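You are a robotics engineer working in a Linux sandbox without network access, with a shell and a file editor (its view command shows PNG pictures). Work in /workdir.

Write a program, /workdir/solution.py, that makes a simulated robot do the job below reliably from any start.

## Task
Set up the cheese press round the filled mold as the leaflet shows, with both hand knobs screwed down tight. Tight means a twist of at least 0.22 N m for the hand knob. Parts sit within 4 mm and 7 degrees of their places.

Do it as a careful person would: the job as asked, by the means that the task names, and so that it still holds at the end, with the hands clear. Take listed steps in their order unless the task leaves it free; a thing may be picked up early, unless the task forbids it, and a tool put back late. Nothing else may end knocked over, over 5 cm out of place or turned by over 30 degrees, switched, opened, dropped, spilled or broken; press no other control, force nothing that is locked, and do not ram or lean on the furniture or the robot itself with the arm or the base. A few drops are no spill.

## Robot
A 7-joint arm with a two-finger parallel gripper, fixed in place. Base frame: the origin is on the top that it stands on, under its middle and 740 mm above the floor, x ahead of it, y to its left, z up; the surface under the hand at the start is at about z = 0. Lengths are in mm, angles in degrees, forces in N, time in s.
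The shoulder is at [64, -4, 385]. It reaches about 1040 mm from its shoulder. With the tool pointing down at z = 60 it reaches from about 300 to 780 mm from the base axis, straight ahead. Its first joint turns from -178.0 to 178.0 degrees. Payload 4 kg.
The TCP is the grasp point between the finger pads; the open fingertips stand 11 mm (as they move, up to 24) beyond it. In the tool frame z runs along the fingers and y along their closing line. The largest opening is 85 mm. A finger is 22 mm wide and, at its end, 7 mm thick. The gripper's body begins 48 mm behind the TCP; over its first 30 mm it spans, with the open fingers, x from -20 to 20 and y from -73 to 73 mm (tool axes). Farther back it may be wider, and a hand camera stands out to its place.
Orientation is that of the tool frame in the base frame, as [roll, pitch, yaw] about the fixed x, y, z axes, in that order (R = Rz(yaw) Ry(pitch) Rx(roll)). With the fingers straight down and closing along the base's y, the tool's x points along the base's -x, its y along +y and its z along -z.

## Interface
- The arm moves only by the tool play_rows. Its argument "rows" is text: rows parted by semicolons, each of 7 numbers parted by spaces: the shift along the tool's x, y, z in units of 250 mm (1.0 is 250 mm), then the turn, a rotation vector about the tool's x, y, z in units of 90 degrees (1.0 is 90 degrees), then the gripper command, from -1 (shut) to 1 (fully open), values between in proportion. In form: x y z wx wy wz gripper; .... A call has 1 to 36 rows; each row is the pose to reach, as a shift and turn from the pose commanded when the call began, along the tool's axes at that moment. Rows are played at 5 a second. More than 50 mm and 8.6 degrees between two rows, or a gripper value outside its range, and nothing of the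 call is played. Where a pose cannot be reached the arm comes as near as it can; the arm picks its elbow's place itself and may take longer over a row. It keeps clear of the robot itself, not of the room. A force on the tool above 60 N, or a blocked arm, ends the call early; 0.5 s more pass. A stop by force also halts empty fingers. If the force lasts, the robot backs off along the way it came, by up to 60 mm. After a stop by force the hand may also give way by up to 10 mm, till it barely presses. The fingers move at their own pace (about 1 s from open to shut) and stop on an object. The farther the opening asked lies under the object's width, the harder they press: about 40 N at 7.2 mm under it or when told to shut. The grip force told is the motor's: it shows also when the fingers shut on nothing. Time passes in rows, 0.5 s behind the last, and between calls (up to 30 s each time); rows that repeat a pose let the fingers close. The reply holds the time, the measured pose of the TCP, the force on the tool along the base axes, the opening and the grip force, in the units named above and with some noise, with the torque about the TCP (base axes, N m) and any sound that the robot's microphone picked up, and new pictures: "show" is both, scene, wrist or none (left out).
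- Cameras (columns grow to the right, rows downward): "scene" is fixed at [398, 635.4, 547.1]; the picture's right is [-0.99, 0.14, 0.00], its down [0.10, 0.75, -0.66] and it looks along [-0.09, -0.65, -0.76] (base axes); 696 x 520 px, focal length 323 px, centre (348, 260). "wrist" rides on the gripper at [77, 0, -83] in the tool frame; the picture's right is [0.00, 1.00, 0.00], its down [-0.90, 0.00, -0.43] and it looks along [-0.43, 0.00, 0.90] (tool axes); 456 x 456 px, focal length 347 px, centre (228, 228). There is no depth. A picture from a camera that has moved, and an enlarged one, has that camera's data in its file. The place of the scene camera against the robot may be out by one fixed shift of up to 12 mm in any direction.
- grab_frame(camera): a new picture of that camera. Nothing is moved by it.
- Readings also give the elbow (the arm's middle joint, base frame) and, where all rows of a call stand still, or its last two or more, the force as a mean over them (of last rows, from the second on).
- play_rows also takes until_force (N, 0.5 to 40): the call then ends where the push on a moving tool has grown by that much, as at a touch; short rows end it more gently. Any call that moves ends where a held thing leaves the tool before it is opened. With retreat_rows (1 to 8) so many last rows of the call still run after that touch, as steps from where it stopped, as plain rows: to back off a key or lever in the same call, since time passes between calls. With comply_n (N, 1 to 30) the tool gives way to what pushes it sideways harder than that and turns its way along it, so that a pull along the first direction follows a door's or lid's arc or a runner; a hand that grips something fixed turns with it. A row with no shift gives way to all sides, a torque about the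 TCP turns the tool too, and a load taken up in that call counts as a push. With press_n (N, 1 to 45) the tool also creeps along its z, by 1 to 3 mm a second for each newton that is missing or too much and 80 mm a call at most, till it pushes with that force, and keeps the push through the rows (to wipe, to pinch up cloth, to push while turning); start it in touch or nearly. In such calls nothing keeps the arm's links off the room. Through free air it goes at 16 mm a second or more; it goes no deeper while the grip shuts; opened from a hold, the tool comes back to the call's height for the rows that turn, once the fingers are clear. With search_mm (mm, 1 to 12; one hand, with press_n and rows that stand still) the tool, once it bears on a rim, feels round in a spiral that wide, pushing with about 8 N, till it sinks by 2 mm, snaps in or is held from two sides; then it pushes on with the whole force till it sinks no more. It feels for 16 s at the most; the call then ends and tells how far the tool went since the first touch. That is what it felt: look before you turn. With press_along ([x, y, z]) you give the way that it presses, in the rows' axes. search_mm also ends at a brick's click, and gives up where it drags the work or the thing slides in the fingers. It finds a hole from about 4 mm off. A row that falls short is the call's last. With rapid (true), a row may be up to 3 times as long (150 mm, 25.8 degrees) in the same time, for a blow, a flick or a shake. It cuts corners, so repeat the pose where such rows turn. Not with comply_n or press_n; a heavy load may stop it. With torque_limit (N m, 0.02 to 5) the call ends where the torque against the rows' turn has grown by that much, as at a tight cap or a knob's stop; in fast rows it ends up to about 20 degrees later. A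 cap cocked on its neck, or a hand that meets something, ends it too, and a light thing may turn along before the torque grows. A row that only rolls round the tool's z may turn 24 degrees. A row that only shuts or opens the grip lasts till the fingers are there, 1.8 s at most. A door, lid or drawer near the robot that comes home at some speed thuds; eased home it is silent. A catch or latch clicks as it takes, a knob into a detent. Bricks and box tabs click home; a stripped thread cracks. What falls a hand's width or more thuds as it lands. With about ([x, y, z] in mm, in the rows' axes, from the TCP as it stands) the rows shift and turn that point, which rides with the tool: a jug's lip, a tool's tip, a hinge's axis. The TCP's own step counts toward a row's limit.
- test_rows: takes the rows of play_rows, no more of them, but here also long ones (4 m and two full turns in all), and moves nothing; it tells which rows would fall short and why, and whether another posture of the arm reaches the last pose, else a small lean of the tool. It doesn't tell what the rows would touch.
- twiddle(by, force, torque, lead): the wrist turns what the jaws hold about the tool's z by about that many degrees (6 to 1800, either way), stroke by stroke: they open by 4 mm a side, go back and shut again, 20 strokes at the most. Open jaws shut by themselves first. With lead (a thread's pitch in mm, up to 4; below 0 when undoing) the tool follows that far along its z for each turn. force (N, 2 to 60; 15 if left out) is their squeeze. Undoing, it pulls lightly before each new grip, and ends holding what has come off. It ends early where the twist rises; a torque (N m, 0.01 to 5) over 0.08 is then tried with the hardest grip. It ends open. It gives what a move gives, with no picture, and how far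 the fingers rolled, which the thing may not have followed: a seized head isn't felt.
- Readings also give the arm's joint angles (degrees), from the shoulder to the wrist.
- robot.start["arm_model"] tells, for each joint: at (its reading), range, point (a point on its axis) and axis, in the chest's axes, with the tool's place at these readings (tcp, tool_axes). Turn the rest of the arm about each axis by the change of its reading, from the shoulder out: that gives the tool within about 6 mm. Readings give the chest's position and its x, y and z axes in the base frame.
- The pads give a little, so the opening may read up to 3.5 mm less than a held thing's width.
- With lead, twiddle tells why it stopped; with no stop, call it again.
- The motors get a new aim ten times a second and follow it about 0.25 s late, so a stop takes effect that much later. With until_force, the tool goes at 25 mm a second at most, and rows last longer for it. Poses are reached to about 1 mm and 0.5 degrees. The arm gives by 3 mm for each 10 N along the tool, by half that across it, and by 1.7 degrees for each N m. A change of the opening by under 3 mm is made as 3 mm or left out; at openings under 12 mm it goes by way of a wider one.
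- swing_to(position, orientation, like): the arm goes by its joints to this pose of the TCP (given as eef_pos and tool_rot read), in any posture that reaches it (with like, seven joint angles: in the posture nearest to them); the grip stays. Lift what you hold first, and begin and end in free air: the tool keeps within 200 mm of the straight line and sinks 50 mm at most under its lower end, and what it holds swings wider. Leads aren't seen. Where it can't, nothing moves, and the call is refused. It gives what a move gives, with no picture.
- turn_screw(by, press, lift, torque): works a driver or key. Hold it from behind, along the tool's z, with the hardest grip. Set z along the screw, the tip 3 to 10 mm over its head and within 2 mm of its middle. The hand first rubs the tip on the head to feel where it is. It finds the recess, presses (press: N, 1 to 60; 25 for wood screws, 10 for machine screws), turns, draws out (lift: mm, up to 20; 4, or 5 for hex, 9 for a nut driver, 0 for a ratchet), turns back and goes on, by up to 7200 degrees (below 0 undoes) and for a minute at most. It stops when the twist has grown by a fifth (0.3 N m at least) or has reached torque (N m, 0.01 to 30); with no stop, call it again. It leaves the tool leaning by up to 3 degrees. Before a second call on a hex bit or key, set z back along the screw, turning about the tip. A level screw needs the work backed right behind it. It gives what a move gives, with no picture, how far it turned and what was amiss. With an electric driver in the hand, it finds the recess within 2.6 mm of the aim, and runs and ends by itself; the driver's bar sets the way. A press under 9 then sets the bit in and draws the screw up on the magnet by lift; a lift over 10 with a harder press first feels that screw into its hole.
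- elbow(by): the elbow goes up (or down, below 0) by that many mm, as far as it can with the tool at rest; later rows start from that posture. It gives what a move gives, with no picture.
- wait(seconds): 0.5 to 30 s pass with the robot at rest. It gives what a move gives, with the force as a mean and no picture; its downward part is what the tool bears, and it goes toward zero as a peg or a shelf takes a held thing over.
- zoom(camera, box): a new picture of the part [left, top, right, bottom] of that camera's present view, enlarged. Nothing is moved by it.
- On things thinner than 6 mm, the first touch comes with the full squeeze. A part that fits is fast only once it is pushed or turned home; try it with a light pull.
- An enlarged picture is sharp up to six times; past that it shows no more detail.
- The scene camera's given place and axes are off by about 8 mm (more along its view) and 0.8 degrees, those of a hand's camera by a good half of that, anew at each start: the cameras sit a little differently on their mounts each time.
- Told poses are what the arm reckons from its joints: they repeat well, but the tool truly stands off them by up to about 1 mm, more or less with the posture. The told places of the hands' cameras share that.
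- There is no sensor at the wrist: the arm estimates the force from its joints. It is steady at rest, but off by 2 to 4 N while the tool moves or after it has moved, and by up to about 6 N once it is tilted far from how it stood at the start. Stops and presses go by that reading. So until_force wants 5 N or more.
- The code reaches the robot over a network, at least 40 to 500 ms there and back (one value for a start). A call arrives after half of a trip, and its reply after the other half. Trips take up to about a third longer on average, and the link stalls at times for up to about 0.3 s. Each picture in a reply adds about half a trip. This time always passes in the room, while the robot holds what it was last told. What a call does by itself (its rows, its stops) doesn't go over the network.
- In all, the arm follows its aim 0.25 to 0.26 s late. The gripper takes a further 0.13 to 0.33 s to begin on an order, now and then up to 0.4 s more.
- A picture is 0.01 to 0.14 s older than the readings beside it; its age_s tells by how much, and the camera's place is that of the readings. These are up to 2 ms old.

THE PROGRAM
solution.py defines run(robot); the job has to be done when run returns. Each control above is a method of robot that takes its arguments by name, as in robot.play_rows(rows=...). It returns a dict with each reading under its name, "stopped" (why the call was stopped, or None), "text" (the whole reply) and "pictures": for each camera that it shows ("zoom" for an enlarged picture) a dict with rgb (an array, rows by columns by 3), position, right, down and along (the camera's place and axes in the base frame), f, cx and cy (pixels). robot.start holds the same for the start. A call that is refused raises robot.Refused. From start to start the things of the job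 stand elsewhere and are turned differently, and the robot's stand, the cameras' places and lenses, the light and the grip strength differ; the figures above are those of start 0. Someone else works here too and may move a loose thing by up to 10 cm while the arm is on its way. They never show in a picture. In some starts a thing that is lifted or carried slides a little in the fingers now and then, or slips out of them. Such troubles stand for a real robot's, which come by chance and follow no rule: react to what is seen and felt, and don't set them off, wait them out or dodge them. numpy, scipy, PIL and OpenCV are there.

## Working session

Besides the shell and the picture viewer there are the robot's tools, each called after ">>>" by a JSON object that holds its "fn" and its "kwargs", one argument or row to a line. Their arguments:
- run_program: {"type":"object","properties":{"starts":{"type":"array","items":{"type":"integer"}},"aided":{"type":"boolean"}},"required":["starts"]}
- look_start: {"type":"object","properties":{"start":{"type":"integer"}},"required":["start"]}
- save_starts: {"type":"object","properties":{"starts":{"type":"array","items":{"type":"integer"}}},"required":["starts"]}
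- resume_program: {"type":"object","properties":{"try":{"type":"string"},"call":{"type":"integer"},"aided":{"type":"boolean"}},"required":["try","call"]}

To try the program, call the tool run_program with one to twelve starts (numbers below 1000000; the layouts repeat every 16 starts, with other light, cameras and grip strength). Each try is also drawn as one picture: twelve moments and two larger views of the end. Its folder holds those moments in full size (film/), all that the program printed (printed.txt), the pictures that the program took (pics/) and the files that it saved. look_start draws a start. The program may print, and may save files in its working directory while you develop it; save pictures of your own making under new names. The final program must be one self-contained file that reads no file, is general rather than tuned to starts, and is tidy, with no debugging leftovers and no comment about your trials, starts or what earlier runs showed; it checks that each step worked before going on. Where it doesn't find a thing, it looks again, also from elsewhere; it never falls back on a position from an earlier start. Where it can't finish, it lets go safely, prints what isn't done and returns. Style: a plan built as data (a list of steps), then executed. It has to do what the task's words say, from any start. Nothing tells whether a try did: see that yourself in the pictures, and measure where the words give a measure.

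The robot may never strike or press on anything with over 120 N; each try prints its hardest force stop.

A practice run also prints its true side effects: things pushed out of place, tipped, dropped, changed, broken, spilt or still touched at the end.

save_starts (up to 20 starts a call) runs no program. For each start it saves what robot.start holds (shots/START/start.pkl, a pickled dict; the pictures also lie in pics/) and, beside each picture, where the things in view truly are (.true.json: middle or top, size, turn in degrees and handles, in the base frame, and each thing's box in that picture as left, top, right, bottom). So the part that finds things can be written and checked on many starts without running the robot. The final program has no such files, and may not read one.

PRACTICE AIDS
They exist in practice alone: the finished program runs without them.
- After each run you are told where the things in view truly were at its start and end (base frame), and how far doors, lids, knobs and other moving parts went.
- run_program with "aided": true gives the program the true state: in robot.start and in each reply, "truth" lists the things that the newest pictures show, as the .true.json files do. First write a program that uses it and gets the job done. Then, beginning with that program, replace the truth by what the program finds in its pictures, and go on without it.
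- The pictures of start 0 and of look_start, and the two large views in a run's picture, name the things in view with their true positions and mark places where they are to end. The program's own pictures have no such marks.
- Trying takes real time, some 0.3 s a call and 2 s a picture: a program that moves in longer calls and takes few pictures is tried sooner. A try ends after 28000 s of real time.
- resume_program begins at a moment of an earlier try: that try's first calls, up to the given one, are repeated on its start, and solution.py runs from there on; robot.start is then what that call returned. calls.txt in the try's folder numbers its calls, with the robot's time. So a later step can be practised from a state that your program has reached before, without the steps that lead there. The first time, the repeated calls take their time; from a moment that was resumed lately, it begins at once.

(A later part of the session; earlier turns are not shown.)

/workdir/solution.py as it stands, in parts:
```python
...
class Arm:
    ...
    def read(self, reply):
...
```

```bash
cd /workdir/dev && cat src/c_vision.py
```

```text
# ---------------------------------------------------------------- seeing

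# Ranges of log(red / green), log(blue / green) and log(green), each less the table's.
COLOURS = {
    "table": ((-0.16, 0.11), (-0.11, 0.11), (-1.35, 9.0)),
    "wood": ((0.24, 0.80), (-0.7, 0.03), (-0.6, 9.0)),
    "steel": ((0.11, 0.52), (-0.22, 0.22), (-0.9, 9.0)),
    "cream": ((0.12, 0.46), (-0.38, 0.2), (-0.1, 9.0)),
    "white": ((0.10, 0.40), (-0.1, 0.2), (-0.15, 9.0)),
    "black": ((0.10, 0.55), (-0.25, 0.25), (-9.0, -0.15)),
    "dark": ((-0.10, 0.55), (-0.30, 0.30), (-9.0, -1.25)),
    "blue": ((-9.0, 0.10), (0.17, 9.0), (-9.0, 9.0)),
    "green": ((-9.0, 0.05), (-9.0, -0.15), (-9.0, 9.0)),
    "olive": ((-9.0, 0.33), (-9.0, -0.65), (-9.0, 9.0)),
    "brown": ((0.40, 9.0), (-9.0, 0.0), (-9.0, 0.3)),
}


def camera_pose(picture):
    pose = shift(picture["position"])
    axes = np.stack([picture["right"], picture["down"], picture["along"]], 1)
    pose[:3, :3] = Rotation.from_matrix(axes).as_matrix()
    return pose


def sample(image, pixels, outside=0.0):
    flat = np.asarray(pixels, np.float32).reshape(-1, pixels.shape[-2], 2)
    values = cv2.remap(image, flat, None, cv2.INTER_LINEAR, borderValue=outside)
    return values.reshape(pixels.shape[:-1] + image.shape[2:])


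class View:
    """A picture with its camera, its colours and the pixels that known things cover."""

    def __init__(self, picture, mount=np.eye(4)):
        self.camera = camera_pose(picture) @ mount
        self.focal = picture["f"]
        self.centre = np.array([picture["cx"], picture["cy"]]) - 0.5
        self.rgb = cv2.GaussianBlur(picture["rgb"].astype(np.float32), (0, 0), 0.8)
        red, green, blue = np.log(self.rgb + 4).transpose(2, 0, 1)
        tone = np.stack([red - green, blue - green, green], -1)
        table = (np.abs(tone[..., 0] + 0.22) < 0.15) & (np.abs(tone[..., 1] + 0.14) < 0.14)
        usual = np.float32([-0.18, -0.15, 4.65])
        self.tone = tone - (np.median(tone[table], 0) if table.mean() > 0.02 else usual)
        self.clear = np.ones(green.shape, np.float32)
        self.clear[:3] = self.clear[-3:] = self.clear[:, :3] = self.clear[:, -3:] = 0
        self.maps = {}

    @property
    def eye(self):
        return origin(self.camera)

    def project(self, points, camera=None):
        camera = self.camera if camera is None else camera
        local = (points - origin(camera)) @ camera[:3, :3]
        return local[..., :2] / np.maximum(local[..., 2:], 1.0) * self.focal + self.centre

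    def on_plane(self, pixel, height):
        ray = self.camera[:3, :3] @ np.append((pixel - self.centre) / self.focal, 1.0)
        return self.eye + ray * (height - self.eye[2]) / min(ray[2], -1e-3)

    def scale(self, point):
        """Pixels to the millimetre at a point."""
        return self.focal / max((point - self.eye) @ self.camera[:3, 2], 30.0)

    def hull_mask(self, points, margin):
        mask = np.zeros_like(self.clear)
        points = points[(points - self.eye) @ self.camera[:3, 2] > 10]
        if len(points) > 2:
            hull = cv2.convexHull(np.round(self.project(points)).astype(np.int32))
            cv2.fillConvexPoly(mask, hull, 1)
            cv2.polylines(mask, [hull], True, 1, max(2 * margin, 1))
        return mask

    def cover(self, points, margin=3):
        """Leaves out the pixels in the hull of some points."""
        self.clear *= 1 - self.hull_mask(points, margin)

    def cover_dark(self, points, margin):
        """Leaves out the dark pixels in the hull of some points."""
        dark = cv2.morphologyEx(np.float32(self.tone[..., 2] < -0.45), cv2.MORPH_CLOSE, np.ones((15, 15)))
        self.clear *= 1 - self.hull_mask(points, margin) * cv2.dilate(dark, np.ones((2 * margin + 1,) * 2))

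    def keep_only(self, points):
        """Leaves out the pixels outside the hull of some points."""
        self.clear *= self.hull_mask(points, 0)

    def colour(self, name):
        """How well each pixel has a colour, from 0 to 1."""
        if name not in self.maps:
            low, high = np.float32(COLOURS[name]).T
            depth = np.minimum(self.tone - low, high - self.tone) / np.float32([0.06, 0.06, 0.2])
            self.maps[name] = np.clip(depth.min(-1) + 0.5, 0, 1)
            if name == "green":     # against wood, the coils are olive and seem thinner
                olive = cv2.dilate(self.colour("olive"), np.ones((3, 3))) * (1 - self.colour("table"))
                self.maps[name] = filled_blobs(np.maximum(self.maps[name], olive))
            if name == "black":     # its upright faces mirror the table's colour
                self.maps[name] = np.maximum(self.maps[name], self.colour("dark"))
        return self.maps[name]

    def chart(self, image, frame, xs, ys):
        """A map of the picture laid on a frame's x-y plane; not-a-number where it is unseen."""
        pixels = self.project(apply(frame, vec(*np.meshgrid(xs, ys))))
        return np.where(sample(self.clear, pixels) > 0.5, sample(image, pixels), np.nan)


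def filled_blobs(image):
    """Closes the gaps between a spring's coils."""
    mask = cv2.morphologyEx(np.uint8(image > 0.5), cv2.MORPH_CLOSE, np.ones((5, 5), np.uint8))
    filled = np.zeros(image.shape, np.float32)
    for contour in cv2.findContours(mask, cv2.RETR_EXTERNAL, cv2.CHAIN_APPROX_SIMPLE)[0]:
        cv2.fillConvexPoly(filled, cv2.convexHull(contour), 1.0)
    return cv2.GaussianBlur(filled, (0, 0), 0.8)


def trace(view, edges_of, pose, camera=None):
    """A shape's edges with their pixels and their outward normals in a picture."""
    camera = view.camera if camera is None else camera
    edges = edges_of(origin(inverse(pose) @ camera))
    pixels = view.project(apply(pose, edges.points), camera)
    ahead = view.project(apply(pose, edges.points + 0.1 * edges.tangents), camera)
    normals = unit(ahead - pixels)[:, ::-1] * [1, -1]
    inward = ((pixels - pixels[edges.outer].mean(0)) * normals).sum(1) < 0
    return edges, pixels, np.where(inward[:, None], -normals, normals)


def scan(view, kind, poses, offsets, band, on_table):
    """The best of some poses, each tried at all offsets, by the colours at its silhouette."""
    own, table = view.colour(kind.colour), view.colour("table")
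    best = Thing(kind, poses[0], -1.0)
    for pose in poses:
        edges, _, normals = trace(view, outline(kind), pose)
        pixels = view.project(apply(pose, edges.points[edges.outer]) + offsets[:, None])
        step = normals[edges.outer] * max(2.3, band * view.scale(origin(pose)))
        inner, outer = pixels - step, pixels + step
        beyond = 1 - sample(own, outer)
        if on_table:
            beyond = np.maximum(0.6 * beyond, sample(table, outer))
        seen = sample(view.clear, inner) * sample(view.clear, outer)
        least = (0.6 if on_table else 0.25) * seen.shape[1]
        scores = (seen * sample(own, inner) * beyond).sum(1) / np.maximum(seen.sum(1), least)
        ranks = scores - 1e-4 * np.linalg.norm(offsets, axis=1)
        k = np.argmax(ranks)
        if ranks[k] > best.score:
            best = Thing(kind, shift(offsets[k]) @ pose, ranks[k])
    return best


def nearest_edges(image, pixels, normals, reach):
    """How far along each normal the plainest edge lies, and how strong it is."""
    steps = span(reach + 1, 0.5)
    line = pixels[:, None] + steps[:, None] * normals[:, None]
    sideways = (normals[:, ::-1] * [1, -1])[:, None]
    profile = sum(sample(image, line + s * sideways) for s in (-1.2, 0, 1.2)) / 3
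    profile = profile.reshape(len(pixels), len(steps), -1)
    slope = np.linalg.norm(profile[:, 2:] - profile[:, :-2], axis=2)
    before, here, after = slope[:, :-2], slope[:, 1:-1], slope[:, 2:]
    steps = steps[2:-2]
    peaks = here * ((here >= before) & (here >= after))
    pick = np.arange(len(pixels)), np.argmax(peaks * np.exp(-(steps / reach) ** 2), 1)
    curve = np.minimum((before - 2 * here + after)[pick], -1e-6)
    return steps[pick[1]] + np.clip((before - after)[pick] / curve, -1, 1) / 4, peaks[pick]


def fit(views, edges_of, pose, frame, spread, reaches, mount_spread=(0,) * 6, by_colour=None):
    """Draws a shape's edges onto those of the pictures.

    The pose may shift and turn in the given frame, and the camera on its mount, each by about
    its spread. Gives the pose, the mount's correction and the share of the edges that agree.
    """
    spread = np.array([*spread, *mount_spread], float)
    free = np.flatnonzero(spread)
    images = [v.rgb if by_colour is None else 100 * v.colour(by_colour) for v in views]
    relative = inverse(frame) @ pose

    def traces(x):
        moved = frame @ nudge(x[:6]) @ relative
        return [trace(v, edges_of, moved, v.camera @ nudge(x[6:])) for v in views]

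    x = np.zeros(12)
    for reach in reaches:
        now = traces(x)
        found = [nearest_edges(image, *t[1:], reach) for image, t in zip(images, now)]
        gaps, strengths = np.concatenate(found, 1)
        seen = np.concatenate([(edges.seen & (edges.outer | (by_colour is None))) * sample(view.clear, pixels)
                               for view, (edges, pixels, _) in zip(views, now)])
        weights = seen * np.clip((strengths - 2.5) / 8, 0, 1)
        slopes = np.stack([np.concatenate([((m[1] - t[1]) * t[2]).sum(1) / 0.01 for m, t in
                                           zip(traces(x + 0.01 * np.eye(12)[k]), now)])
                           for k in free], 1)
        step, width = np.zeros(len(free)), max(reach / 3, 0.6)
        for _ in range(8):
            trust = weights / (1 + ((gaps - slopes @ step) / width) ** 2) ** 2 / width ** 2
            step = np.linalg.solve(slopes.T @ (trust[:, None] * slopes) + np.diag(spread[free] ** -2),
                                   slopes.T @ (trust * gaps) - x[free] / spread[free] ** 2)
        x[free] += step
    agree = (weights > 0.2) & (np.abs(gaps - slopes @ step) < (1.2 if by_colour is None else 2.5))
    share = agree.sum() / max((seen > 0.5).sum(), 20)
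    return frame @ nudge(x[:6]) @ relative, nudge(x[6:]), share


def fit_thing(views, thing, frame, spread, reach):
    """A thing's pose to a fraction of a pixel; reach is how far off it may be."""
    pixels = max(reach * views[0].scale(thing.middle), 2.5)
    pose, _, share = fit(views, outline(thing.kind), thing.pose, frame, spread,
                         np.geomspace(pixels, 2.0, 5),
                         by_colour="green" if thing.kind is SPRING else None)
    return Thing(thing.kind, pose, share)


def fit_on_table(views, thing, reach):
    """As fit_thing, for a thing that rests on something level."""
    turning = 0.0 if thing.tilt in (0, 180) and thing.kind is not BAR else reach if thing.kind is BAR else 4 * reach
    return fit_thing(views, thing, shift(thing.middle), (reach, reach, 0.35, 0, 0, turning), reach)


def distinct(things, count, gap):
    """The best few of some guesses at a thing that differ by more than a gap."""
    picked = []
    for thing in sorted(things, key=lambda t: -t.score):
        if len(picked) < count and all(mismatch(thing, other) > gap for other in picked):
            picked.append(thing)
    return picked


def edge_scan(view, kind, poses, offsets, count):
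    """Of some poses, each tried at all offsets, the few whose edges lie best on the picture's."""
    image = 100 * view.colour(kind.colour) if kind is SPRING else view.rgb
    found = []
    for pose in poses:
        edges, _, normals = trace(view, outline(kind), pose)
        pixels = view.project(apply(pose, edges.points[edges.seen]) + offsets[:, None])
        step = 1.5 * normals[edges.seen]
        contrast = (sample(image, pixels + step) - sample(image, pixels - step)).reshape(*pixels.shape[:2], -1)
        seen = sample(view.clear, pixels)
        strength = np.clip((np.linalg.norm(contrast, axis=2) - 4) / 20, 0, 1)
        scores = (seen * strength).sum(1) / np.maximum(seen.sum(1), 0.25 * seen.shape[1])
        found += [Thing(kind, shift(offsets[k]) @ pose, scores[k]) for k in np.argsort(-scores)[:12]]
    return distinct(found, count, 3.0)


def colour_share(view, thing):
    """How much of a thing's silhouette has the thing's colour just inside it."""
    edges, pixels, normals = trace(view, outline(thing.kind), thing.pose)
    inner = (pixels - normals * max(1.5, 1.5 * view.scale(thing.middle)))[edges.outer]
    seen = sample(view.clear, inner)
    return (seen * sample(view.colour(thing.kind.colour), inner)).sum() / max(seen.sum(), 8)


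def find_in_fingers(view, held):
    """A held thing's pose. It may have slid down and sagged or, less likely, been pushed askew."""
    kind, expected = held.kind, view.tool @ held.pose
    pivot = view.tool @ shift([0, 0, fingertip(kind.grip_width) - 8])
    loose = 1.0 * (kind is BAR or kind.grip_offset > 0)
    plain = 1.0 * (kind is not SPRING)      # the ends of a coil are too uneven to show more than a slide
    sags = np.arange(0, 14, 1.5) * np.sign(held.pose[1, 3]) if kind.grip_offset else np.zeros(1)
    sagged, swung = (pivot @ turn(vec(*grid(*turns))) @ inverse(pivot) @ expected
                     for turns in ((sags, [0]), (sags[::3], span(15, 2.5))))
    guesses = [Thing(kind, expected)] + edge_scan(view, kind, sagged, vec(z=np.arange(-25, 9, 0.75)), 4)
    if plain:
        x, z = grid(span(10, 0.75), np.arange(-9, 25, 0.75))
        guesses += edge_scan(view, kind, swung, vec(x, 0, z) @ view.tool[:3, :3].T, 4)
    found = [fit_thing([view], guess, pivot, (plain, 0.5 * plain, 1.5, plain + loose, 1.5 * plain, loose), 1.5)
             for guess in guesses]
    ranks = []
    for thing in found:
        change = inverse(pivot) @ thing.pose @ inverse(expected) @ pivot
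        colours = scan(view, kind, [thing.pose], np.zeros((1, 3)), 1.5, False).score
        thing.score = np.sqrt(thing.score * max(colours, 0))
        ranks.append(thing.score - 0.025 * abs(change[0, 3]) - 0.003 * abs(change[2, 3])
                     - 0.008 * abs(rotation_vector(change)[1]) - 0.08 * (thing is not found[0]))
    return found[np.argmax(ranks)]


def match_on_table(view, kind, place, radius, tilt=0):
    """The likeliest pose of a thing that rests on the table within a radius of a place."""
    coarse = min(6.0, kind.radius / 3)
    headings, step = rest_headings(kind, tilt)
    poses = resting(kind, place, headings, tilt)
    rough = scan(view, kind, poses, vec(*grid(*[span(radius, coarse)] * 2)), coarse, True)
    poses = resting(kind, rough.middle, rough.heading + np.unique(span(0.75, 0.25) * step), tilt)
    return scan(view, kind, poses, vec(*grid(*[span(7.5, 1.5)] * 2)), 7.0 if kind is BOARD else 2.2, True)


def verified(views, thing, propped=False):
    """A thing fitted to all pictures that show its place, scored by its edges and its colours there."""
    points = apply(thing.pose, hull_points(thing.kind))
    shown = np.array([sample(v.clear, v.project(points)).mean() for v in views])
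    views = [v for v, share in zip(views, shown) if share >= min(0.6, shown.max())]
    if propped:
        turning = 3.0 if thing.kind is BAR else 12.0 * (thing.tilt % 180 > 0)
        thing = fit_thing(views, thing, shift(thing.middle), (4, 4, 2, 3, 3, turning), 6.0)
    thing = fit_on_table(views, thing, 3.0)
    offsets = vec(*grid(*[span(1.5, 1.5)] * 2))
    colours = np.mean([scan(v, thing.kind, [thing.pose], offsets, 2.2, True).score for v in views])
    if propped:                 # what is round it may have its own colour
        colours = max(colours, 0.6 * thing.score * np.mean([colour_share(v, thing) for v in views]))
    return Thing(thing.kind, thing.pose, np.sqrt(max(thing.score * colours, 0)))


def end_for_end(thing):
    """A lying thing turned round about the middle of its body."""
    pivot = shift(apply(thing.pose, vec(z=[np.mean(thing.kind.body)]))[0])
    return Thing(thing.kind, pivot @ turn([0, 0, 180]) @ inverse(pivot) @ thing.pose)


def matches_on_table(views, kind, place):
    """A fallen thing near a place, in each way that it may lie on the table."""
    guesses = [match_on_table(view, kind, place, 30, tilt) for tilt in (0, *kind.tilts) for view in views]
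    guesses += [end_for_end(t) for t in guesses if kind is KNOB and t.tilt == 90]
    return [verified(views, t) for t in guesses]


def matches_on_press(views, kind, rests):
    """A fallen thing in the likeliest of some rests on the press, given as poses with their offsets."""
    guesses = []
    for view in views:
        band = min(6.0, kind.radius / 3)
        found = [scan(view, kind, [pose], offsets, band, False) for pose, offsets in rests]
        for tilt in (0, *kind.tilts):
            guesses += distinct([t for t in found if t.tilt == tilt], 2 if tilt else 5, band)
    guesses += [end_for_end(t) for t in guesses if kind is KNOB and t.tilt == 90]
    return [verified(views, t, propped=True) for t in guesses]


def likeliest(things):
    """The best match for a fallen thing; of two that are about as good, the one in the commoner rest."""
    note("rests", [(t.tilt, int(t.standing), int(t.bottom), round(float(t.score), 2)) for t in sorted(things, key=lambda t: -t.score)[:5]])
    return max(things, key=lambda t: t.score + 0.03 * (t.tilt == 0) + 0.04 * t.standing - 0.05 * (t.tilt % 90 > 0))


def sightings(view, kind, least=0.45, tilts=()):
    """All things of a kind that a picture shows on the table, the plainest first."""
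    mask = np.uint8(view.colour(kind.colour) * view.clear > 0.5)
    mask = cv2.morphologyEx(mask, cv2.MORPH_CLOSE, np.ones((3, 3), np.uint8))
    _, _, stats, centres = cv2.connectedComponentsWithStats(mask)
    size = max(kind.half_length, kind.radius)
    found = []
    for area, centre in zip(stats[1:, cv2.CC_STAT_AREA], centres[1:]):
        place = view.on_plane(centre, sum(kind.body) / 2)
        slant = unit(view.eye - place)[2]
        share = area / view.scale(place) ** 2 / (np.pi * size * kind.radius) / slant
        if 0.25 < share < 12 and slant > 0.3 and np.hypot(*place[:2]) < 1200:
            found += [match_on_table(view, kind, place, 0.5 * size + 10 * min(share, 6), tilt)
                      for tilt in (0, *tilts)]
    return sorted((t for t in found if t.score > least), key=lambda t: -t.score)


def shows_gone(view, thing):
    """Whether a picture shows bare table where a thing is thought to be."""
    points = apply(thing.pose, hull_points(thing.kind))
    pixels = view.project(points + 0.25 * (thing.middle - points))
    return (sample(view.clear, pixels) * sample(view.colour("table"), pixels)).mean() > 0.6


def towards_lug(view, pan):
    """The pan's pose with x towards one of its six lugs, which show where its floor is not smooth."""
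    angles = np.radians(np.arange(0, 360, 1.5))
    ring = vec(np.cos(angles), np.sin(angles))
    pixels = view.project(apply(pan.pose, np.stack([ring * r + z * UP for r, z in
                                                    ((53, 4), (54.5, 6), (56, 8), (57.5, 9))])))
    shade = sample(np.ascontiguousarray(view.tone[..., 2]), pixels)
    rough = np.abs(2 * shade - np.roll(shade, 4, 1) - np.roll(shade, -4, 1))
    seen = sample(view.clear, pixels)
    seen = seen * np.roll(seen, 4, 1) * np.roll(seen, -4, 1)
    rough = np.minimum(rough, 0.3)
    rough = (rough - (rough * seen).sum() / max(seen.sum(), 1)) * seen
    return pan.pose @ turn(vec(z=np.degrees(np.angle((rough * np.exp(6j * angles)).sum())) / 6))


def table_charts(views, frame, xs, ys, colour):
    """For each cell of the table, the most that any picture shows of a colour there."""
    return np.fmax.reduce([v.chart(v.colour(colour), frame, xs, ys) for v in views])


def find_wall(views, board):
    """How far the table is seen to go on behind the board."""
    xs, ys = span(600, 10), np.arange(0, 800, 5.0)
    rows = (table_charts(views, board, xs, ys, "table") > 0.7).sum(1) > 8
    return ys[rows].max() if rows.any() else 0.0


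def find_leaflet(views, board):
    """The frame at the middle of the leaflet's foot, if seen: paper behind it, table before and beside."""
    cell, half = 5.0, LEAFLET_WIDTH / 2
    xs, ys = span(900, cell), span(700, cell)
    paper, table = (np.nan_to_num(table_charts(views, board, xs, ys, colour))
                    for colour in ("white", "table"))
    paper = np.float32(paper * (1 - table))
    x, y = np.meshgrid(span(260, cell), span(80, cell))
    best, frame = 0.5, None
    for heading in span(15, 1.5):
        u, v = apply(turn([0, 0, -heading]), vec(x, y))[..., :2].transpose(2, 0, 1)
        strips = ((paper, (np.abs(u) < half) & (v > 0) & (v < 15)),
                  (table, (np.abs(u) < half) & (v < 0) & (v > -15)),
                  (table, (np.abs(np.abs(u) - half - 15) < 15) & (np.abs(v) < 15)))
        score = np.prod([cv2.filter2D(np.float32(image), -1, np.float32(strip / strip.sum()))
                         for image, strip in strips], 0)
        row, column = np.unravel_index(np.argmax(score), score.shape)
        if score[row, column] > best:
            best, frame = score[row, column], board @ nudge([xs[column], ys[row], 0, 0, 0, heading])
    return frame
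```

```bash
cd /workdir/dev && cat src/e_room.py; python3 -m pyflakes ../solution.py 2>&1 | head
```

```text
# ---------------------------------------------------------------- the room

RELIEF = 200.0                  # half the side of the map of the press's heights


def box_distance(points, middle, half):
    beyond = np.abs(points - middle) - half
    return np.linalg.norm(np.maximum(beyond, 0), axis=-1) + np.minimum(beyond.max(-1), 0)


def post_distance(points, x, y, radius, low, high):
    side = np.hypot(points[..., 0] - x, points[..., 1] - y) - radius
    end = np.abs(points[..., 2] - (low + high) / 2) - (high - low) / 2
    return np.hypot(np.maximum(side, 0), np.maximum(end, 0)) + np.minimum(np.maximum(side, end), 0)


def thing_distance(points, thing):
    kind, local = thing.kind, apply(inverse(thing.pose), points)
    if kind.half_length:
        return box_distance(local, vec(z=kind.height / 2), vec(kind.half_length, kind.radius, kind.height / 2))
    if kind is FOLLOWER:
        return np.minimum(post_distance(local, 0, 0, kind.radius, *kind.body),
                          post_distance(local, 0, 0, kind.grip_width / 2, 0, kind.height))
    return post_distance(local, 0, 0, kind.radius, 0, kind.height)


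def overlap(first, second):
    """Whether two things would stand in each other's way."""
    return any(thing_distance(apply(a.pose, hull_points(a.kind) * [0.7, 0.7, 0.5]), b).min() < 0
               for a, b in ((first, second), (second, first))) or np.linalg.norm(first.middle - second.middle) < 12


def stand_distance(points):
    return np.min([box_distance(points, *PLATE)] + [post_distance(points, *p) for p in POSTS], 0)


class Room:
    """What is known of the table: where things are, and what the arm must keep clear of."""

    def __init__(self):
        self.board = None       # x along the rods, y towards the wall
        self.table = None       # the board's pose at the start
        self.leaflet = None     # at the middle of its foot, y towards its back
        self.wall = None        # its y in the table's frame
        self.loose = []
        self.fitted = []

    def distance(self, points, but=(), stand=True):
        """From each point to the nearest thing other than the table."""
        shape, points = points.shape[:-1], points.reshape(-1, 3)
        nearest = stand_distance(points) if stand else np.full(len(points), 1000.0)
        if self.board is not None:
            local = apply(inverse(self.board), points)
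            posts = [(x, 0, ROD_RADIUS + 1, 0, ROD_TOP) for x in (-ROD_OFFSET, ROD_OFFSET)]
            nearest = np.min([nearest] + [post_distance(local, *p) for p in posts], 0)
        if self.wall is not None:
            nearest = np.minimum(nearest, self.wall - apply(inverse(self.table), points)[:, 1])
        if self.leaflet is not None:
            local = apply(inverse(self.leaflet), points)
            half = vec(LEAFLET_WIDTH, LEAFLET_DEPTH, LEAFLET_HEIGHT) / 2
            face = local @ turn([-LEAFLET_LEAN, 0, 0])[:3, 1]
            nearest = np.minimum(nearest, np.maximum(box_distance(local, half * [0, 1, 1], half + 4), -face - 4))
        low = points[:, 2] < ROD_TOP + 90
        for thing in self.things():
            if thing not in but:
                near = low & (np.abs(points[:, :2] - thing.middle[:2]).max(1) < 260)
                nearest[near] = np.minimum(nearest[near], thing_distance(points[near], thing))
        return nearest.reshape(shape)

    def clearance(self, balls, but=(), stand=True):
        return (self.distance(balls[..., :3], but, stand) - balls[..., 3]).min(-1)

    def things(self):
        return self.loose + self.fitted + ([] if self.board is None else [Thing(BOARD, self.board)])

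    def stand_hulls(self):
        hulls = [PLATE[0] + PLATE[1] * corners(*[[-1, 1]] * 3)]
        for x, y, radius, low, high in POSTS:
            hulls.append(np.concatenate([spokes(12) * radius + [x, y, z] for z in np.linspace(low, high, 12)]))
        return hulls

    def rod_hulls(self):
        return [apply(self.board, np.concatenate([spokes(8) * 5.5 + [x, 0, z] for z in (BOARD_TOP, ROD_TOP)]))
                for x in (-ROD_OFFSET, ROD_OFFSET)]

    def backdrop_hulls(self):
        hulls = []
        if self.leaflet is not None:
            lean = LEAFLET_HEIGHT * np.tan(np.radians(LEAFLET_LEAN))
            side = vec(0, [0, lean, LEAFLET_DEPTH], [0, LEAFLET_HEIGHT, 0])
            hulls.append(apply(self.leaflet, np.concatenate([side + [s * LEAFLET_WIDTH / 2, 0, 0] for s in (-1, 1)])))
        return hulls

    def press_hulls(self):
        things = self.fitted + [Thing(BOARD, self.board)]
        return self.rod_hulls() + [apply(t.pose, hull_points(t.kind)) for t in things]

    def relief(self):
        """The height of the press as far as it is built, on a map of millimetres round its middle."""
        cells = origin(self.board) + vec(*np.meshgrid(*[span(RELIEF, 1)] * 2))
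        top = np.zeros(cells.shape[:2], np.float32)
        for thing in [Thing(BOARD, self.board)] + self.fitted:
            kind, foot = thing.kind, thing.pose[2, 3]
            cells[..., 2] = foot + 9
            depth = -thing_distance(cells, thing)
            top[depth > 0] = foot + kind.body[1]
            top[(depth > 3) & (kind.hollow > 0)] = foot + kind.hollow
        return cv2.dilate(top, np.ones((9, 9), np.uint8))

    def rests(self, kind, place, radius):
        """How a thing may lie on the press, or lean on it, near a place: poses, each with its offsets."""
        relief, rests = self.relief(), []
        offsets = vec(*grid(*[span(radius, min(6.0, kind.radius / 3))] * 2))
        cells = (offsets + place - origin(self.board))[:, None, :2] + RELIEF
        balls = np.concatenate([thing_balls(kind) * [scale, scale, 1, 1] for scale in (1.0, 0.6)])
        leans = vec(*grid(span(30 * (kind.radius > 30), 6), span(30 * (not kind.tilts), 6)))
        for tilt in (0, *kind.tilts):
            poses = turn(leans) @ resting(kind, vec(), 0.0, tilt)
            middles = apply(poses, vec(z=[kind.height / 2]))[..., 2]
            for heading in rest_headings(kind, tilt)[0]:
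                turned = turn(vec(z=heading)) @ poses
                lifts = np.array([(sample(relief, cells + b[:, :2]) - b[:, 2] + b[:, 3]).max(1)
                                  for b in moved_balls(turned, balls)])
                lowest = np.where(lifts[len(leans) // 2] > 8, (lifts + middles).argmin(0), -1)
                rests += [(shift(place * [1, 1, 0]) @ turned[k], offsets[lowest == k] + vec(z=lifts[k, lowest == k]))
                          for k in np.unique(lowest[lowest >= 0])]
        return rests

    def rods_bare_from(self):
        """For each rod, the height above which nothing sits on it."""
        bare = {}
        for x in (-ROD_OFFSET, ROD_OFFSET):
            tops = [t.pose[2, 3] + t.kind.height + 0.8 * t.kind.radius for t in self.fitted
                    if np.hypot(*(t.middle - apply(self.board, vec([x]))[0])[:2]) < 10]
            if max(tops, default=0) < ROD_TOP + 10:
                bare[x] = max(tops, default=0)
        return bare


def routes(arm, room, goal, balls, margin, floor=0.0):
    """Ways to a pose for the given balls in the tool frame: up, across above everything, and down."""
    start, end = arm.polar_now(), arm.polar(goal)
    level = max(start[2], end[2])
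    first, last = (np.array([np.clip(p[0], 380, 560), p[1], level, np.clip(p[3], -90, 90), *p[4:]])
                   for p in (start, end))
    upright = [1, 1, 1, 1, 0, 0]
    for vias in ([], [last], [first], [first, last], [first * upright, last * upright]):
        stops = [start, *vias, end]
        way = np.concatenate([[start]] + [
            np.linspace(a, b, 2 + int(np.max(np.abs(b - a) / [18, 1100 / max(a[0], b[0]), 60, 7, 3, 3])))[1:]
            for a, b in zip(stops, stops[1:])])
        heights = np.arange(min(start[2], end[2]), 470, 12.0)
        trials = np.repeat(way[:, None], len(heights), 1)
        trials[..., 2] = heights
        poses = arm.from_polar(trials)
        body = moved_balls(poses, balls)
        blocked = ((room.clearance(body) < margin) | ((body[..., 2] - body[..., 3]).min(-1) < floor)
                   | (room.clearance(arm.forearm_balls(poses), stand=False) < 6) & arm.reaches(poses))
        need = np.where(blocked, heights + 12, heights[0]).max(1)
        need[[0, -1]] = np.maximum(need[[0, -1]], [start[2], end[2]])
        gone = np.append(0, np.cumsum(np.linalg.norm(np.diff(origin(poses[:, 0]), axis=0), axis=1) + 2))
        way[:, 2] = (need - 1.2 * np.abs(gone[:, None] - gone)).max(1)
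        poses = np.concatenate([arm.from_polar(way), [goal]])
        if need.max() < heights[-1] and arm.reaches(poses[1:]).all():
            yield poses
python3.13: No module named pyflakes
```

```bash
cd /workdir/dev && rm -rf src_029 && cp -r src src_029 && python3 - <<'E'
import ast,re,collections
s=open('../solution.py').read(); t=ast.parse(s)
names=collections.Counter(re.findall(r'[A-Za-z_][A-Za-z_0-9]*',s))
for n in ast.walk(t):
    if isinstance(n,(ast.FunctionDef,ast.ClassDef)) and names[n.name]<2: print('unused def',n.name)
    if isinstance(n,ast.FunctionDef):
        st={x.id for x in ast.walk(n) if isinstance(x,ast.Name) and isinstance(x.ctx,ast.Store)}|{a.arg for a in n.args.args}
        ld={x.id for x in ast.walk(n) if isinstance(x,ast.Name) and isinstance(x.ctx,ast.Load)}
        u=st-ld-{'_','self','step'}
        if u: print(n.name,u)
for n in t.body:
    if isinstance(n,ast.Assign):
        for x in ast.walk(n.targets[0]):
            if isinstance(x,ast.Name) and names[x.id]<2: print('unused const',x.id)
print([a for a in set(re.findall(r'self\.([a-z_]+) =',s)) if len(re.findall(r'\.'+a+r'\b',s))<2])
E
grep -n -i -E "open\(|import |print\(|truth|start [0-9]|trial|debug" ../solution.py
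```

```text
unused def run
['force']
7:from contextlib import suppress
8:from dataclasses import dataclass
10:import cv2
11:import numpy as np
12:from scipy.spatial.transform import Rotation
1096:        trials = np.repeat(way[:, None], len(heights), 1)
1097:        trials[..., 2] = heights
1098:        poses = arm.from_polar(trials)
1896:            print("Not done: " + "; ".join(s.words for s in PLAN[index:-1] or PLAN[-1:]) + ".")
1898:    print("The cheese press is set up and both hand knobs are tight.")
```

>>> {"fn": "run_program", "kwargs": {
  "starts": [152,153,154,155,156,157,158,159,160,161,162,163]
}}

```text
start 152: the program ran to its end; ended at 430 s after 223 calls; force stops 0; side effects: none; picture: runs/029_start152/film.png
truly, at the start (base frame, mm): whey pan middle [169.0, 229.0, 10.0], turned 118.0 degrees; filled cheese mold middle [447.0, 294.0, 39.0], turned 76.0 degrees; follower middle [547.0, -123.0, 19.0], turned -174.0 degrees; pusher block middle [532.0, 116.0, 23.0], turned 58.0 degrees; pressure bar middle [715.0, -78.0, 9.0], turned 110.0 degrees; press spring middle [409.0, -155.0, 17.0], turned 98.0 degrees; thrust collar middle [382.0, -265.0, 6.0], turned -131.0 degrees; press spring middle [278.0, -70.0, 17.0], turned 162.0 degrees; thrust collar middle [486.0, -327.0, 6.0], turned -104.0 degrees; hand knob middle [59.0, 310.0, 12.0], turned 37.0 degrees; hand knob middle [244.0, 378.0, 12.0], turned 35.0 degrees; cheese press base middle [376.0, 62.0, 108.0], turned -45.0 degrees; cheese press leaflet middle [810.0, 76.0, 133.0], turned -45.0 degrees
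truly, at the end (base frame, mm): whey pan middle [85.0, 185.0, 10.0], turned 117.0 degrees; filled cheese mold middle [447.0, 294.0, 39.0], turned 76.0 degrees; follower middle [547.0, -123.0, 19.0], turned -174.0 degrees; pusher block middle [532.0, 116.0, 23.0], turned 58.0 degrees; pressure bar middle [715.0, -78.0, 9.0], turned 110.0 degrees; press spring middle [409.0, -155.0, 17.0], turned 98.0 degrees; thrust collar middle [382.0, -265.0, 6.0], turned -131.0 degrees; press spring middle [278.0, -70.0, 17.0], turned 162.0 degrees; thrust collar middle [486.0, -327.0, 6.0], turned -104.0 degrees; hand knob middle [244.0, 378.0, 12.0], turned 35.0 degrees; cheese press base middle [376.0, 62.0, 108.0], turned -45.0 degrees
Not done: whey pan between the pins; filled mold in the pan; follower on the curd; pusher block on the follower; pressure bar over both rods; spring on the first rod; spring on the second rod; thrust collar on the first rod; thrust collar on the second rod; hand knob screwed onto the first rod; hand knob screwed onto the second rod; both hand knobs tight.

start 153: the program ran to its end; ended at 860 s after 301 calls; force stops 0; side effects: none; picture: runs/029_start153/film.png
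truly, at the start (base frame, mm): whey pan middle [166.0, 364.0, 10.0], turned -22.0 degrees; filled cheese mold middle [351.0, 519.0, 39.0], turned 164.0 degrees; follower middle [360.0, -128.0, 19.0], turned -164.0 degrees; pusher block middle [220.0, 14.0, 23.0], turned -14.0 degrees; pressure bar middle [699.0, -53.0, 9.0], turned 153.0 degrees; press spring middle [499.0, -81.0, 17.0], turned -98.0 degrees; thrust collar middle [565.0, 147.0, 6.0], turned -27.0 degrees; press spring middle [491.0, 279.0, 17.0], turned 175.0 degrees; thrust collar middle [592.0, -151.0, 6.0], turned 123.0 degrees; hand knob middle [-65.0, 401.0, 12.0], turned -49.0 degrees; hand knob middle [437.0, 309.0, 12.0], turned 130.0 degrees
truly, at the end (base frame, mm): whey pan middle [341.0, 169.0, 43.0], turned -168.0 degrees; filled cheese mold middle [340.0, 169.0, 75.0], turned 65.0 degrees; follower middle [340.0, 169.0, 105.0], turned -126.0 degrees; pusher block middle [340.0, 169.0, 121.0], turned -29.0 degrees; pressure bar middle [341.0, 168.0, 153.0], turned 135.0 degrees; press spring middle [277.0, 231.0, 179.0], turned -45.0 degrees; thrust collar middle [405.0, 105.0, 202.0], turned -29.0 degrees; press spring middle [404.0, 105.0, 179.0], turned 175.0 degrees; thrust collar middle [277.0, 232.0, 202.0], turned -179.0 degrees; hand knob middle [404.0, 105.0, 219.0], turned 91.0 degrees; hand knob middle [277.0, 232.0, 219.0], turned 123.0 degrees; cheese press base middle [341.0, 168.0, 108.0], turned -45.0 degrees
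The cheese press is set up and both hand knobs are tight.

start 154: the program ran to its end; ended at 924 s after 294 calls; force stops 0; side effects: none; picture: runs/029_start154/film.png
truly, at the start (base frame, mm): whey pan middle [172.0, -306.0, 10.0], turned 14.0 degrees; filled cheese mold middle [576.0, -181.0, 39.0], turned 167.0 degrees; follower middle [197.0, -473.0, 19.0], turned -13.0 degrees; pusher block middle [167.0, -661.0, 23.0], turned 10.0 degrees; pressure bar middle [407.0, -607.0, 9.0], turned -53.0 degrees; press spring middle [420.0, -421.0, 17.0], turned 133.0 degrees; thrust collar middle [310.0, -429.0, 6.0], turned -91.0 degrees; press spring middle [431.0, -463.0, 17.0], turned -158.0 degrees; thrust collar middle [290.0, -513.0, 6.0], turned -60.0 degrees; hand knob middle [311.0, -53.0, 12.0], turned 19.0 degrees; hand knob middle [315.0, 181.0, 12.0], turned 47.0 degrees; cheese press base middle [360.0, -222.0, 108.0], turned -90.0 degrees
truly, at the end (base frame, mm): whey pan middle [360.0, -221.0, 43.0], turned -33.0 degrees; filled cheese mold middle [360.0, -221.0, 75.0], turned 106.0 degrees; follower middle [360.0, -221.0, 105.0], turned 33.0 degrees; pusher block middle [360.0, -221.0, 121.0], turned 52.0 degrees; pressure bar middle [359.0, -221.0, 153.0], turned -90.0 degrees; press spring middle [360.0, -132.0, 180.0], turned 155.0 degrees; press spring middle [360.0, -312.0, 179.0], turned -153.0 degrees; thrust collar middle [360.0, -131.0, 202.0], turned -21.0 degrees; hand knob middle [360.0, -132.0, 219.0], turned -75.0 degrees; hand knob middle [360.0, -312.0, 218.0], turned -175.0 degrees; cheese press base middle [360.0, -222.0, 108.0], turned -90.0 degrees
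The cheese press is set up and both hand knobs are tight.

start 155: the program ran to its end; ended at 978 s after 334 calls; force stops 0; side effects: none; picture: runs/029_start155/film.png
truly, at the start (base frame, mm): whey pan middle [766.0, -122.0, 10.0], turned -155.0 degrees; filled cheese mold middle [563.0, -478.0, 39.0], turned -146.0 degrees; follower middle [305.0, -29.0, 19.0], turned -179.0 degrees; pusher block middle [538.0, -84.0, 23.0], turned 53.0 degrees; pressure bar middle [296.0, -404.0, 9.0], turned 179.0 degrees; press spring middle [480.0, -145.0, 17.0], turned 113.0 degrees; thrust collar middle [138.0, -321.0, 6.0], turned -130.0 degrees; press spring middle [144.0, -420.0, 17.0], turned 116.0 degrees; thrust collar middle [278.0, -121.0, 6.0], turned 150.0 degrees; hand knob middle [926.0, -280.0, 12.0], turned -154.0 degrees; hand knob middle [806.0, -449.0, 12.0], turned -42.0 degrees; cheese press base middle [528.0, -260.0, 108.0], turned -180.0 degrees
truly, at the end (base frame, mm): whey pan middle [528.0, -260.0, 43.0], turned -119.0 degrees; filled cheese mold middle [527.0, -259.0, 75.0], turned -110.0 degrees; follower middle [528.0, -261.0, 105.0], turned 144.0 degrees; pusher block middle [528.0, -260.0, 121.0], turned 15.0 degrees; pressure bar middle [528.0, -260.0, 153.0], turned 180.0 degrees; press spring middle [438.0, -260.0, 179.0], turned -5.0 degrees; thrust collar middle [438.0, -260.0, 201.0], turned -85.0 degrees; press spring middle [616.0, -260.0, 180.0], turned 158.0 degrees; thrust collar middle [618.0, -260.0, 202.0], turned 150.0 degrees; hand knob middle [618.0, -260.0, 219.0], turned -99.0 degrees; hand knob middle [438.0, -260.0, 218.0], turned 123.0 degrees; cheese press base middle [528.0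, -260.0, 108.0], turned 180.0 degrees
The cheese press is set up and both hand knobs are tight.

start 156: the program ran to its end; ended at 920 s after 308 calls; force stops 0; side effects: none; picture: runs/029_start156/film.png
truly, at the start (base frame, mm): whey pan middle [55.0, 340.0, 10.0], turned -78.0 degrees; filled cheese mold middle [315.0, 444.0, 39.0], turned -34.0 degrees; follower middle [508.0, 83.0, 19.0], turned 106.0 degrees; pusher block middle [393.0, -8.0, 23.0], turned -149.0 degrees; pressure bar middle [681.0, -95.0, 9.0], turned 153.0 degrees; press spring middle [666.0, 47.0, 17.0], turned 68.0 degrees; thrust collar middle [502.0, -49.0, 6.0], turned -120.0 degrees; press spring middle [581.0, 181.0, 17.0], turned 42.0 degrees; thrust collar middle [347.0, -169.0, 6.0], turned 130.0 degrees; hand knob middle [-43.0, 456.0, 12.0], turned 77.0 degrees; hand knob middle [160.0, 528.0, 12.0], turned 139.0 degrees; cheese press leaflet middle [741.0, 217.0, 133.0], turned -45.0 degrees; cheese press base middle [305.0, 204.0, 108.0], turned -45.0 degrees
truly, at the end (base frame, mm): whey pan middle [306.0, 204.0, 43.0], turned 136.0 degrees; filled cheese mold middle [306.0, 204.0, 76.0], turned -132.0 degrees; follower middle [306.0, 203.0, 105.0], turned 114.0 degrees; pusher block middle [306.0, 203.0, 121.0], turned -149.0 degrees; pressure bar middle [307.0, 204.0, 153.0], turned 135.0 degrees; press spring middle [369.0, 141.0, 179.0], turned 90.0 degrees; thrust collar middle [242.0, 267.0, 202.0], turned -148.0 degrees; press spring middle [242.0, 266.0, 180.0], turned 90.0 degrees; thrust collar middle [370.0, 140.0, 201.0], turned -169.0 degrees; hand knob middle [242.0, 267.0, 219.0], turned 95.0 degrees; hand knob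 middle [369.0, 140.0, 218.0], turned -74.0 degrees; cheese press base middle [305.0, 204.0, 108.0], turned -45.0 degrees
The cheese press is set up and both hand knobs are tight.

start 157: the program ran to its end; ended at 999 s after 369 calls; force stops 0; side effects: none; picture: runs/029_start157/film.png
truly, at the start (base frame, mm): whey pan middle [504.0, 423.0, 10.0], turned -149.0 degrees; filled cheese mold middle [735.0, 126.0, 39.0], turned -60.0 degrees; follower middle [305.0, 167.0, 19.0], turned -130.0 degrees; pusher block middle [168.0, -32.0, 23.0], turned 128.0 degrees; pressure bar middle [383.0, -135.0, 9.0], turned 61.0 degrees; press spring middle [168.0, 201.0, 17.0], turned -167.0 degrees; thrust collar middle [303.0, -52.0, 6.0], turned 179.0 degrees; press spring middle [598.0, 40.0, 17.0], turned -168.0 degrees; thrust collar middle [532.0, -42.0, 6.0], turned -130.0 degrees; hand knob middle [912.0, 445.0, 12.0], turned -135.0 degrees; hand knob middle [699.0, 334.0, 12.0], turned -5.0 degrees; cheese press base middle [557.0, 190.0, 108.0], turned -135.0 degrees
truly, at the end (base frame, mm): whey pan middle [557.0, 189.0, 43.0], turned -134.0 degrees; filled cheese mold middle [557.0, 190.0, 75.0], turned -33.0 degrees; follower middle [556.0, 189.0, 105.0], turned -168.0 degrees; pusher block middle [557.0, 189.0, 121.0], turned 124.0 degrees; pressure bar middle [557.0, 189.0, 153.0], turned 45.0 degrees; press spring middle [620.0, 252.0, 180.0], turned -176.0 degrees; thrust collar middle [621.0, 253.0, 202.0], turned -136.0 degrees; press spring middle [493.0, 125.0, 179.0], turned -165.0 degrees; thrust collar middle [494.0, 125.0, 202.0], turned -109.0 degrees; hand knob middle [494.0, 126.0, 219.0], turned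 88.0 degrees; hand knob middle [621.0, 253.0, 219.0], turned -6.0 degrees; cheese press base middle [557.0, 189.0, 108.0], turned -135.0 degrees
The cheese press is set up and both hand knobs are tight.

start 158: the program ran to its end; ended at 908 s after 351 calls; force stops 0; side effects: none; picture: runs/029_start158/film.png
truly, at the start (base frame, mm): whey pan middle [227.0, 532.0, 10.0], turned 52.0 degrees; filled cheese mold middle [396.0, 507.0, 39.0], turned 13.0 degrees; follower middle [470.0, 91.0, 19.0], turned -122.0 degrees; pusher block middle [731.0, 239.0, 23.0], turned -135.0 degrees; pressure bar middle [621.0, 442.0, 9.0], turned -178.0 degrees; press spring middle [578.0, 310.0, 17.0], turned -21.0 degrees; thrust collar middle [659.0, 98.0, 6.0], turned 92.0 degrees; press spring middle [841.0, 264.0, 17.0], turned 172.0 degrees; thrust collar middle [687.0, 49.0, 6.0], turned 75.0 degrees; hand knob middle [22.0, 234.0, 12.0], turned -151.0 degrees; hand knob middle [60.0, 380.0, 12.0], turned 55.0 degrees; cheese press base middle [422.0, 310.0, 108.0], turned 0.0 degrees
truly, at the end (base frame, mm): whey pan middle [423.0, 310.0, 42.0], turned 1.0 degrees; filled cheese mold middle [423.0, 310.0, 75.0], turned -40.0 degrees; follower middle [421.0, 310.0, 105.0], turned -92.0 degrees; pusher block middle [421.0, 310.0, 121.0], turned -112.0 degrees; pressure bar middle [422.0, 311.0, 153.0], turned 180.0 degrees; press spring middle [512.0, 311.0, 179.0], turned -57.0 degrees; thrust collar middle [333.0, 310.0, 202.0], turned 151.0 degrees; press spring middle [332.0, 311.0, 179.0], turned -171.0 degrees; hand knob middle [512.0, 310.0, 219.0], turned 37.0 degrees; hand knob middle [332.0, 310.0, 219.0], turned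 -57.0 degrees; cheese press base middle [422.0, 310.0, 108.0], turned 0.0 degrees
The cheese press is set up and both hand knobs are tight.

start 159: the program ran to its end; ended at 890 s after 322 calls; force stops 0; side effects: none; picture: runs/029_start159/film.png
truly, at the start (base frame, mm): whey pan middle [52.0, 295.0, 10.0], turned -26.0 degrees; filled cheese mold middle [190.0, 576.0, 39.0], turned -53.0 degrees; follower middle [356.0, -32.0, 19.0], turned 46.0 degrees; pusher block middle [172.0, 8.0, 23.0], turned 56.0 degrees; pressure bar middle [402.0, -181.0, 9.0], turned 19.0 degrees; press spring middle [439.0, 42.0, 17.0], turned 6.0 degrees; thrust collar middle [417.0, 279.0, 6.0], turned 123.0 degrees; press spring middle [625.0, 36.0, 17.0], turned 28.0 degrees; thrust collar middle [514.0, 136.0, 6.0], turned -64.0 degrees; hand knob middle [119.0, 499.0, 12.0], turned 135.0 degrees; hand knob middle [150.0, 382.0, 12.0], turned -91.0 degrees; cheese press base middle [305.0, 204.0, 108.0], turned -45.0 degrees
truly, at the end (base frame, mm): whey pan middle [305.0, 204.0, 43.0], turned -168.0 degrees; filled cheese mold middle [304.0, 204.0, 75.0], turned 0.0 degrees; follower middle [304.0, 203.0, 105.0], turned 70.0 degrees; pusher block middle [305.0, 204.0, 121.0], turned 48.0 degrees; pressure bar middle [305.0, 203.0, 153.0], turned -45.0 degrees; press spring middle [241.0, 267.0, 180.0], turned 59.0 degrees; thrust collar middle [368.0, 140.0, 201.0], turned 114.0 degrees; press spring middle [368.0, 139.0, 179.0], turned 60.0 degrees; thrust collar middle [242.0, 267.0, 202.0], turned -15.0 degrees; hand knob middle [369.0, 140.0, 218.0], turned -102.0 degrees; hand knob middle [241.0, 267.0, 219.0], turned -60.0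 degrees; cheese press base middle [305.0, 204.0, 108.0], turned -45.0 degrees
The cheese press is set up and both hand knobs are tight.

start 160: the program ran to its end; ended at 724 s after 387 calls; force stops 0; side effects: none; picture: runs/029_start160/film.png
truly, at the start (base frame, mm): whey pan middle [131.0, 309.0, 10.0], turned 7.0 degrees; filled cheese mold middle [-65.0, 380.0, 39.0], turned -105.0 degrees; follower middle [464.0, 148.0, 19.0], turned 159.0 degrees; pusher block middle [691.0, 122.0, 23.0], turned -43.0 degrees; pressure bar middle [712.0, 418.0, 9.0], turned -166.0 degrees; press spring middle [569.0, 490.0, 17.0], turned 154.0 degrees; thrust collar middle [435.0, 481.0, 6.0], turned -13.0 degrees; press spring middle [548.0, 62.0, 17.0], turned -52.0 degrees; thrust collar middle [627.0, 211.0, 6.0], turned -150.0 degrees; hand knob middle [193.0, 568.0, 12.0], turned -84.0 degrees; hand knob middle [282.0, 541.0, 12.0], turned 30.0 degrees
truly, at the end (base frame, mm): whey pan middle [372.0, 358.0, 43.0], turned -56.0 degrees; filled cheese mold middle [372.0, 359.0, 76.0], turned 150.0 degrees; follower middle [372.0, 360.0, 106.0], turned -179.0 degrees; pusher block middle [372.0, 360.0, 122.0], turned 0.0 degrees; pressure bar middle [373.0, 360.0, 154.0], turned 180.0 degrees; press spring middle [283.0, 359.0, 180.0], turned 170.0 degrees; thrust collar middle [435.0, 481.0, 6.0], turned -13.0 degrees; press spring middle [472.0, 251.0, 9.0], turned -42.0 degrees; thrust collar middle [627.0, 211.0, 6.0], turned -150.0 degrees; hand knob middle [193.0, 568.0, 12.0], turned -84.0 degrees; hand knob middle [282.0, 541.0, 12.0], turned 30.0 degrees; cheese press base middle [372.0, 360.0, 108.0], turned 0.0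 degrees
Not done: spring on the second rod; thrust collar on the first rod; thrust collar on the second rod; hand knob screwed onto the first rod; hand knob screwed onto the second rod; both hand knobs tight.

start 161: the program ran to its end; ended at 994 s after 337 calls; force stops 0; side effects: none; picture: runs/029_start161/film.png
truly, at the start (base frame, mm): whey pan middle [169.0, 586.0, 10.0], turned -99.0 degrees; filled cheese mold middle [538.0, 499.0, 39.0], turned 25.0 degrees; follower middle [138.0, 293.0, 19.0], turned -116.0 degrees; pusher block middle [298.0, 47.0, 23.0], turned -134.0 degrees; pressure bar middle [475.0, 172.0, 9.0], turned 76.0 degrees; press spring middle [208.0, 483.0, 17.0], turned -178.0 degrees; thrust collar middle [411.0, -72.0, 6.0], turned -4.0 degrees; press spring middle [504.0, 312.0, 17.0], turned 142.0 degrees; thrust collar middle [353.0, 172.0, 6.0], turned 82.0 degrees; hand knob middle [388.0, 621.0, 12.0], turned -1.0 degrees; hand knob middle [304.0, 740.0, 12.0], turned -78.0 degrees; cheese press base middle [360.0, 428.0, 108.0], turned -90.0 degrees
truly, at the end (base frame, mm): whey pan middle [361.0, 428.0, 43.0], turned -95.0 degrees; filled cheese mold middle [360.0, 427.0, 75.0], turned 55.0 degrees; follower middle [359.0, 427.0, 105.0], turned -145.0 degrees; pusher block middle [359.0, 428.0, 121.0], turned -96.0 degrees; pressure bar middle [360.0, 428.0, 153.0], turned 90.0 degrees; press spring middle [360.0, 518.0, 180.0], turned 168.0 degrees; thrust collar middle [360.0, 338.0, 201.0], turned -91.0 degrees; press spring middle [359.0, 338.0, 179.0], turned 154.0 degrees; thrust collar middle [359.0, 518.0, 202.0], turned 111.0 degrees; hand knob middle [360.0, 338.0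, 218.0], turned 155.0 degrees; hand knob middle [360.0, 518.0, 219.0], turned -31.0 degrees; cheese press base middle [360.0, 428.0, 108.0], turned -90.0 degrees
The cheese press is set up and both hand knobs are tight.

start 162: the program ran to its end; ended at 967 s after 338 calls; force stops 0; side effects: none; picture: runs/029_start162/film.png
truly, at the start (base frame, mm): whey pan middle [91.0, 406.0, 10.0], turned -51.0 degrees; filled cheese mold middle [225.0, 623.0, 39.0], turned -47.0 degrees; follower middle [359.0, -80.0, 19.0], turned -28.0 degrees; pusher block middle [259.0, 40.0, 23.0], turned 81.0 degrees; pressure bar middle [418.0, 304.0, 9.0], turned 120.0 degrees; press spring middle [175.0, 86.0, 17.0], turned 138.0 degrees; thrust collar middle [549.0, -33.0, 6.0], turned -136.0 degrees; press spring middle [528.0, 118.0, 17.0], turned 19.0 degrees; thrust collar middle [697.0, 56.0, 6.0], turned -96.0 degrees; hand knob middle [276.0, 453.0, 12.0], turned -119.0 degrees; hand knob middle [68.0, 599.0, 12.0], turned -154.0 degrees; cheese press base middle [305.0, 204.0, 108.0], turned -45.0 degrees; cheese press leaflet middle [731.0, 227.0, 133.0], turned -44.0 degrees
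truly, at the end (base frame, mm): whey pan middle [305.0, 202.0, 43.0], turned -164.0 degrees; filled cheese mold middle [305.0, 204.0, 75.0], turned -160.0 degrees; follower middle [305.0, 204.0, 105.0], turned 32.0 degrees; pusher block middle [305.0, 204.0, 121.0], turned 67.0 degrees; pressure bar middle [306.0, 204.0, 153.0], turned -45.0 degrees; press spring middle [371.0, 141.0, 179.0], turned 174.0 degrees; thrust collar middle [369.0, 140.0, 201.0], turned 29.0 degrees; press spring middle [242.0, 267.0, 180.0], turned 60.0 degrees; thrust collar middle [242.0, 267.0, 202.0], turned -37.0 degrees; hand knob middle [242.0, 267.0, 219.0], turned -110.0 degrees; hand knob middle [369.0, 140.0, 218.0], turned -17.0 degrees; cheese press base middle [305.0, 204.0, 108.0], turned -45.0 degrees
The cheese press is set up and both hand knobs are tight.

start 163: the program ran to its end; ended at 914 s after 323 calls; force stops 0; side effects: none; picture: runs/029_start163/film.png
truly, at the start (base frame, mm): whey pan middle [229.0, 255.0, 10.0], turned -103.0 degrees; filled cheese mold middle [490.0, 306.0, 39.0], turned 81.0 degrees; follower middle [103.0, -254.0, 19.0], turned -109.0 degrees; pusher block middle [295.0, -182.0, 23.0], turned 127.0 degrees; pressure bar middle [422.0, -319.0, 9.0], turned 65.0 degrees; press spring middle [492.0, -61.0, 17.0], turned -133.0 degrees; thrust collar middle [219.0, -232.0, 6.0], turned 130.0 degrees; press spring middle [554.0, -165.0, 17.0], turned 99.0 degrees; thrust collar middle [276.0, -275.0, 6.0], turned -34.0 degrees; hand knob middle [353.0, 304.0, 12.0], turned -120.0 degrees; hand knob middle [296.0, 417.0, 12.0], turned 84.0 degrees; cheese press leaflet middle [690.0, -289.0, 133.0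], turned -89.0 degrees
truly, at the end (base frame, mm): whey pan middle [361.0, 28.0, 43.0], turned 89.0 degrees; filled cheese mold middle [361.0, 28.0, 76.0], turned 126.0 degrees; follower middle [361.0, 28.0, 105.0], turned 3.0 degrees; pusher block middle [361.0, 28.0, 121.0], turned -151.0 degrees; pressure bar middle [361.0, 28.0, 153.0], turned -90.0 degrees; press spring middle [361.0, 117.0, 180.0], turned -111.0 degrees; thrust collar middle [361.0, 118.0, 202.0], turned -163.0 degrees; press spring middle [359.0, -61.0, 179.0], turned 128.0 degrees; thrust collar middle [361.0, -62.0, 202.0], turned 3.0 degrees; hand knob middle [360.0, 118.0, 219.0], turned -133.0 degrees; hand knob middle [360.0, -62.0, 219.0], turned -112.0 degrees; cheese press base middle [360.0, 28.0, 108.0], turned -90.0 degrees
The cheese press is set up and both hand knobs are tight.
```

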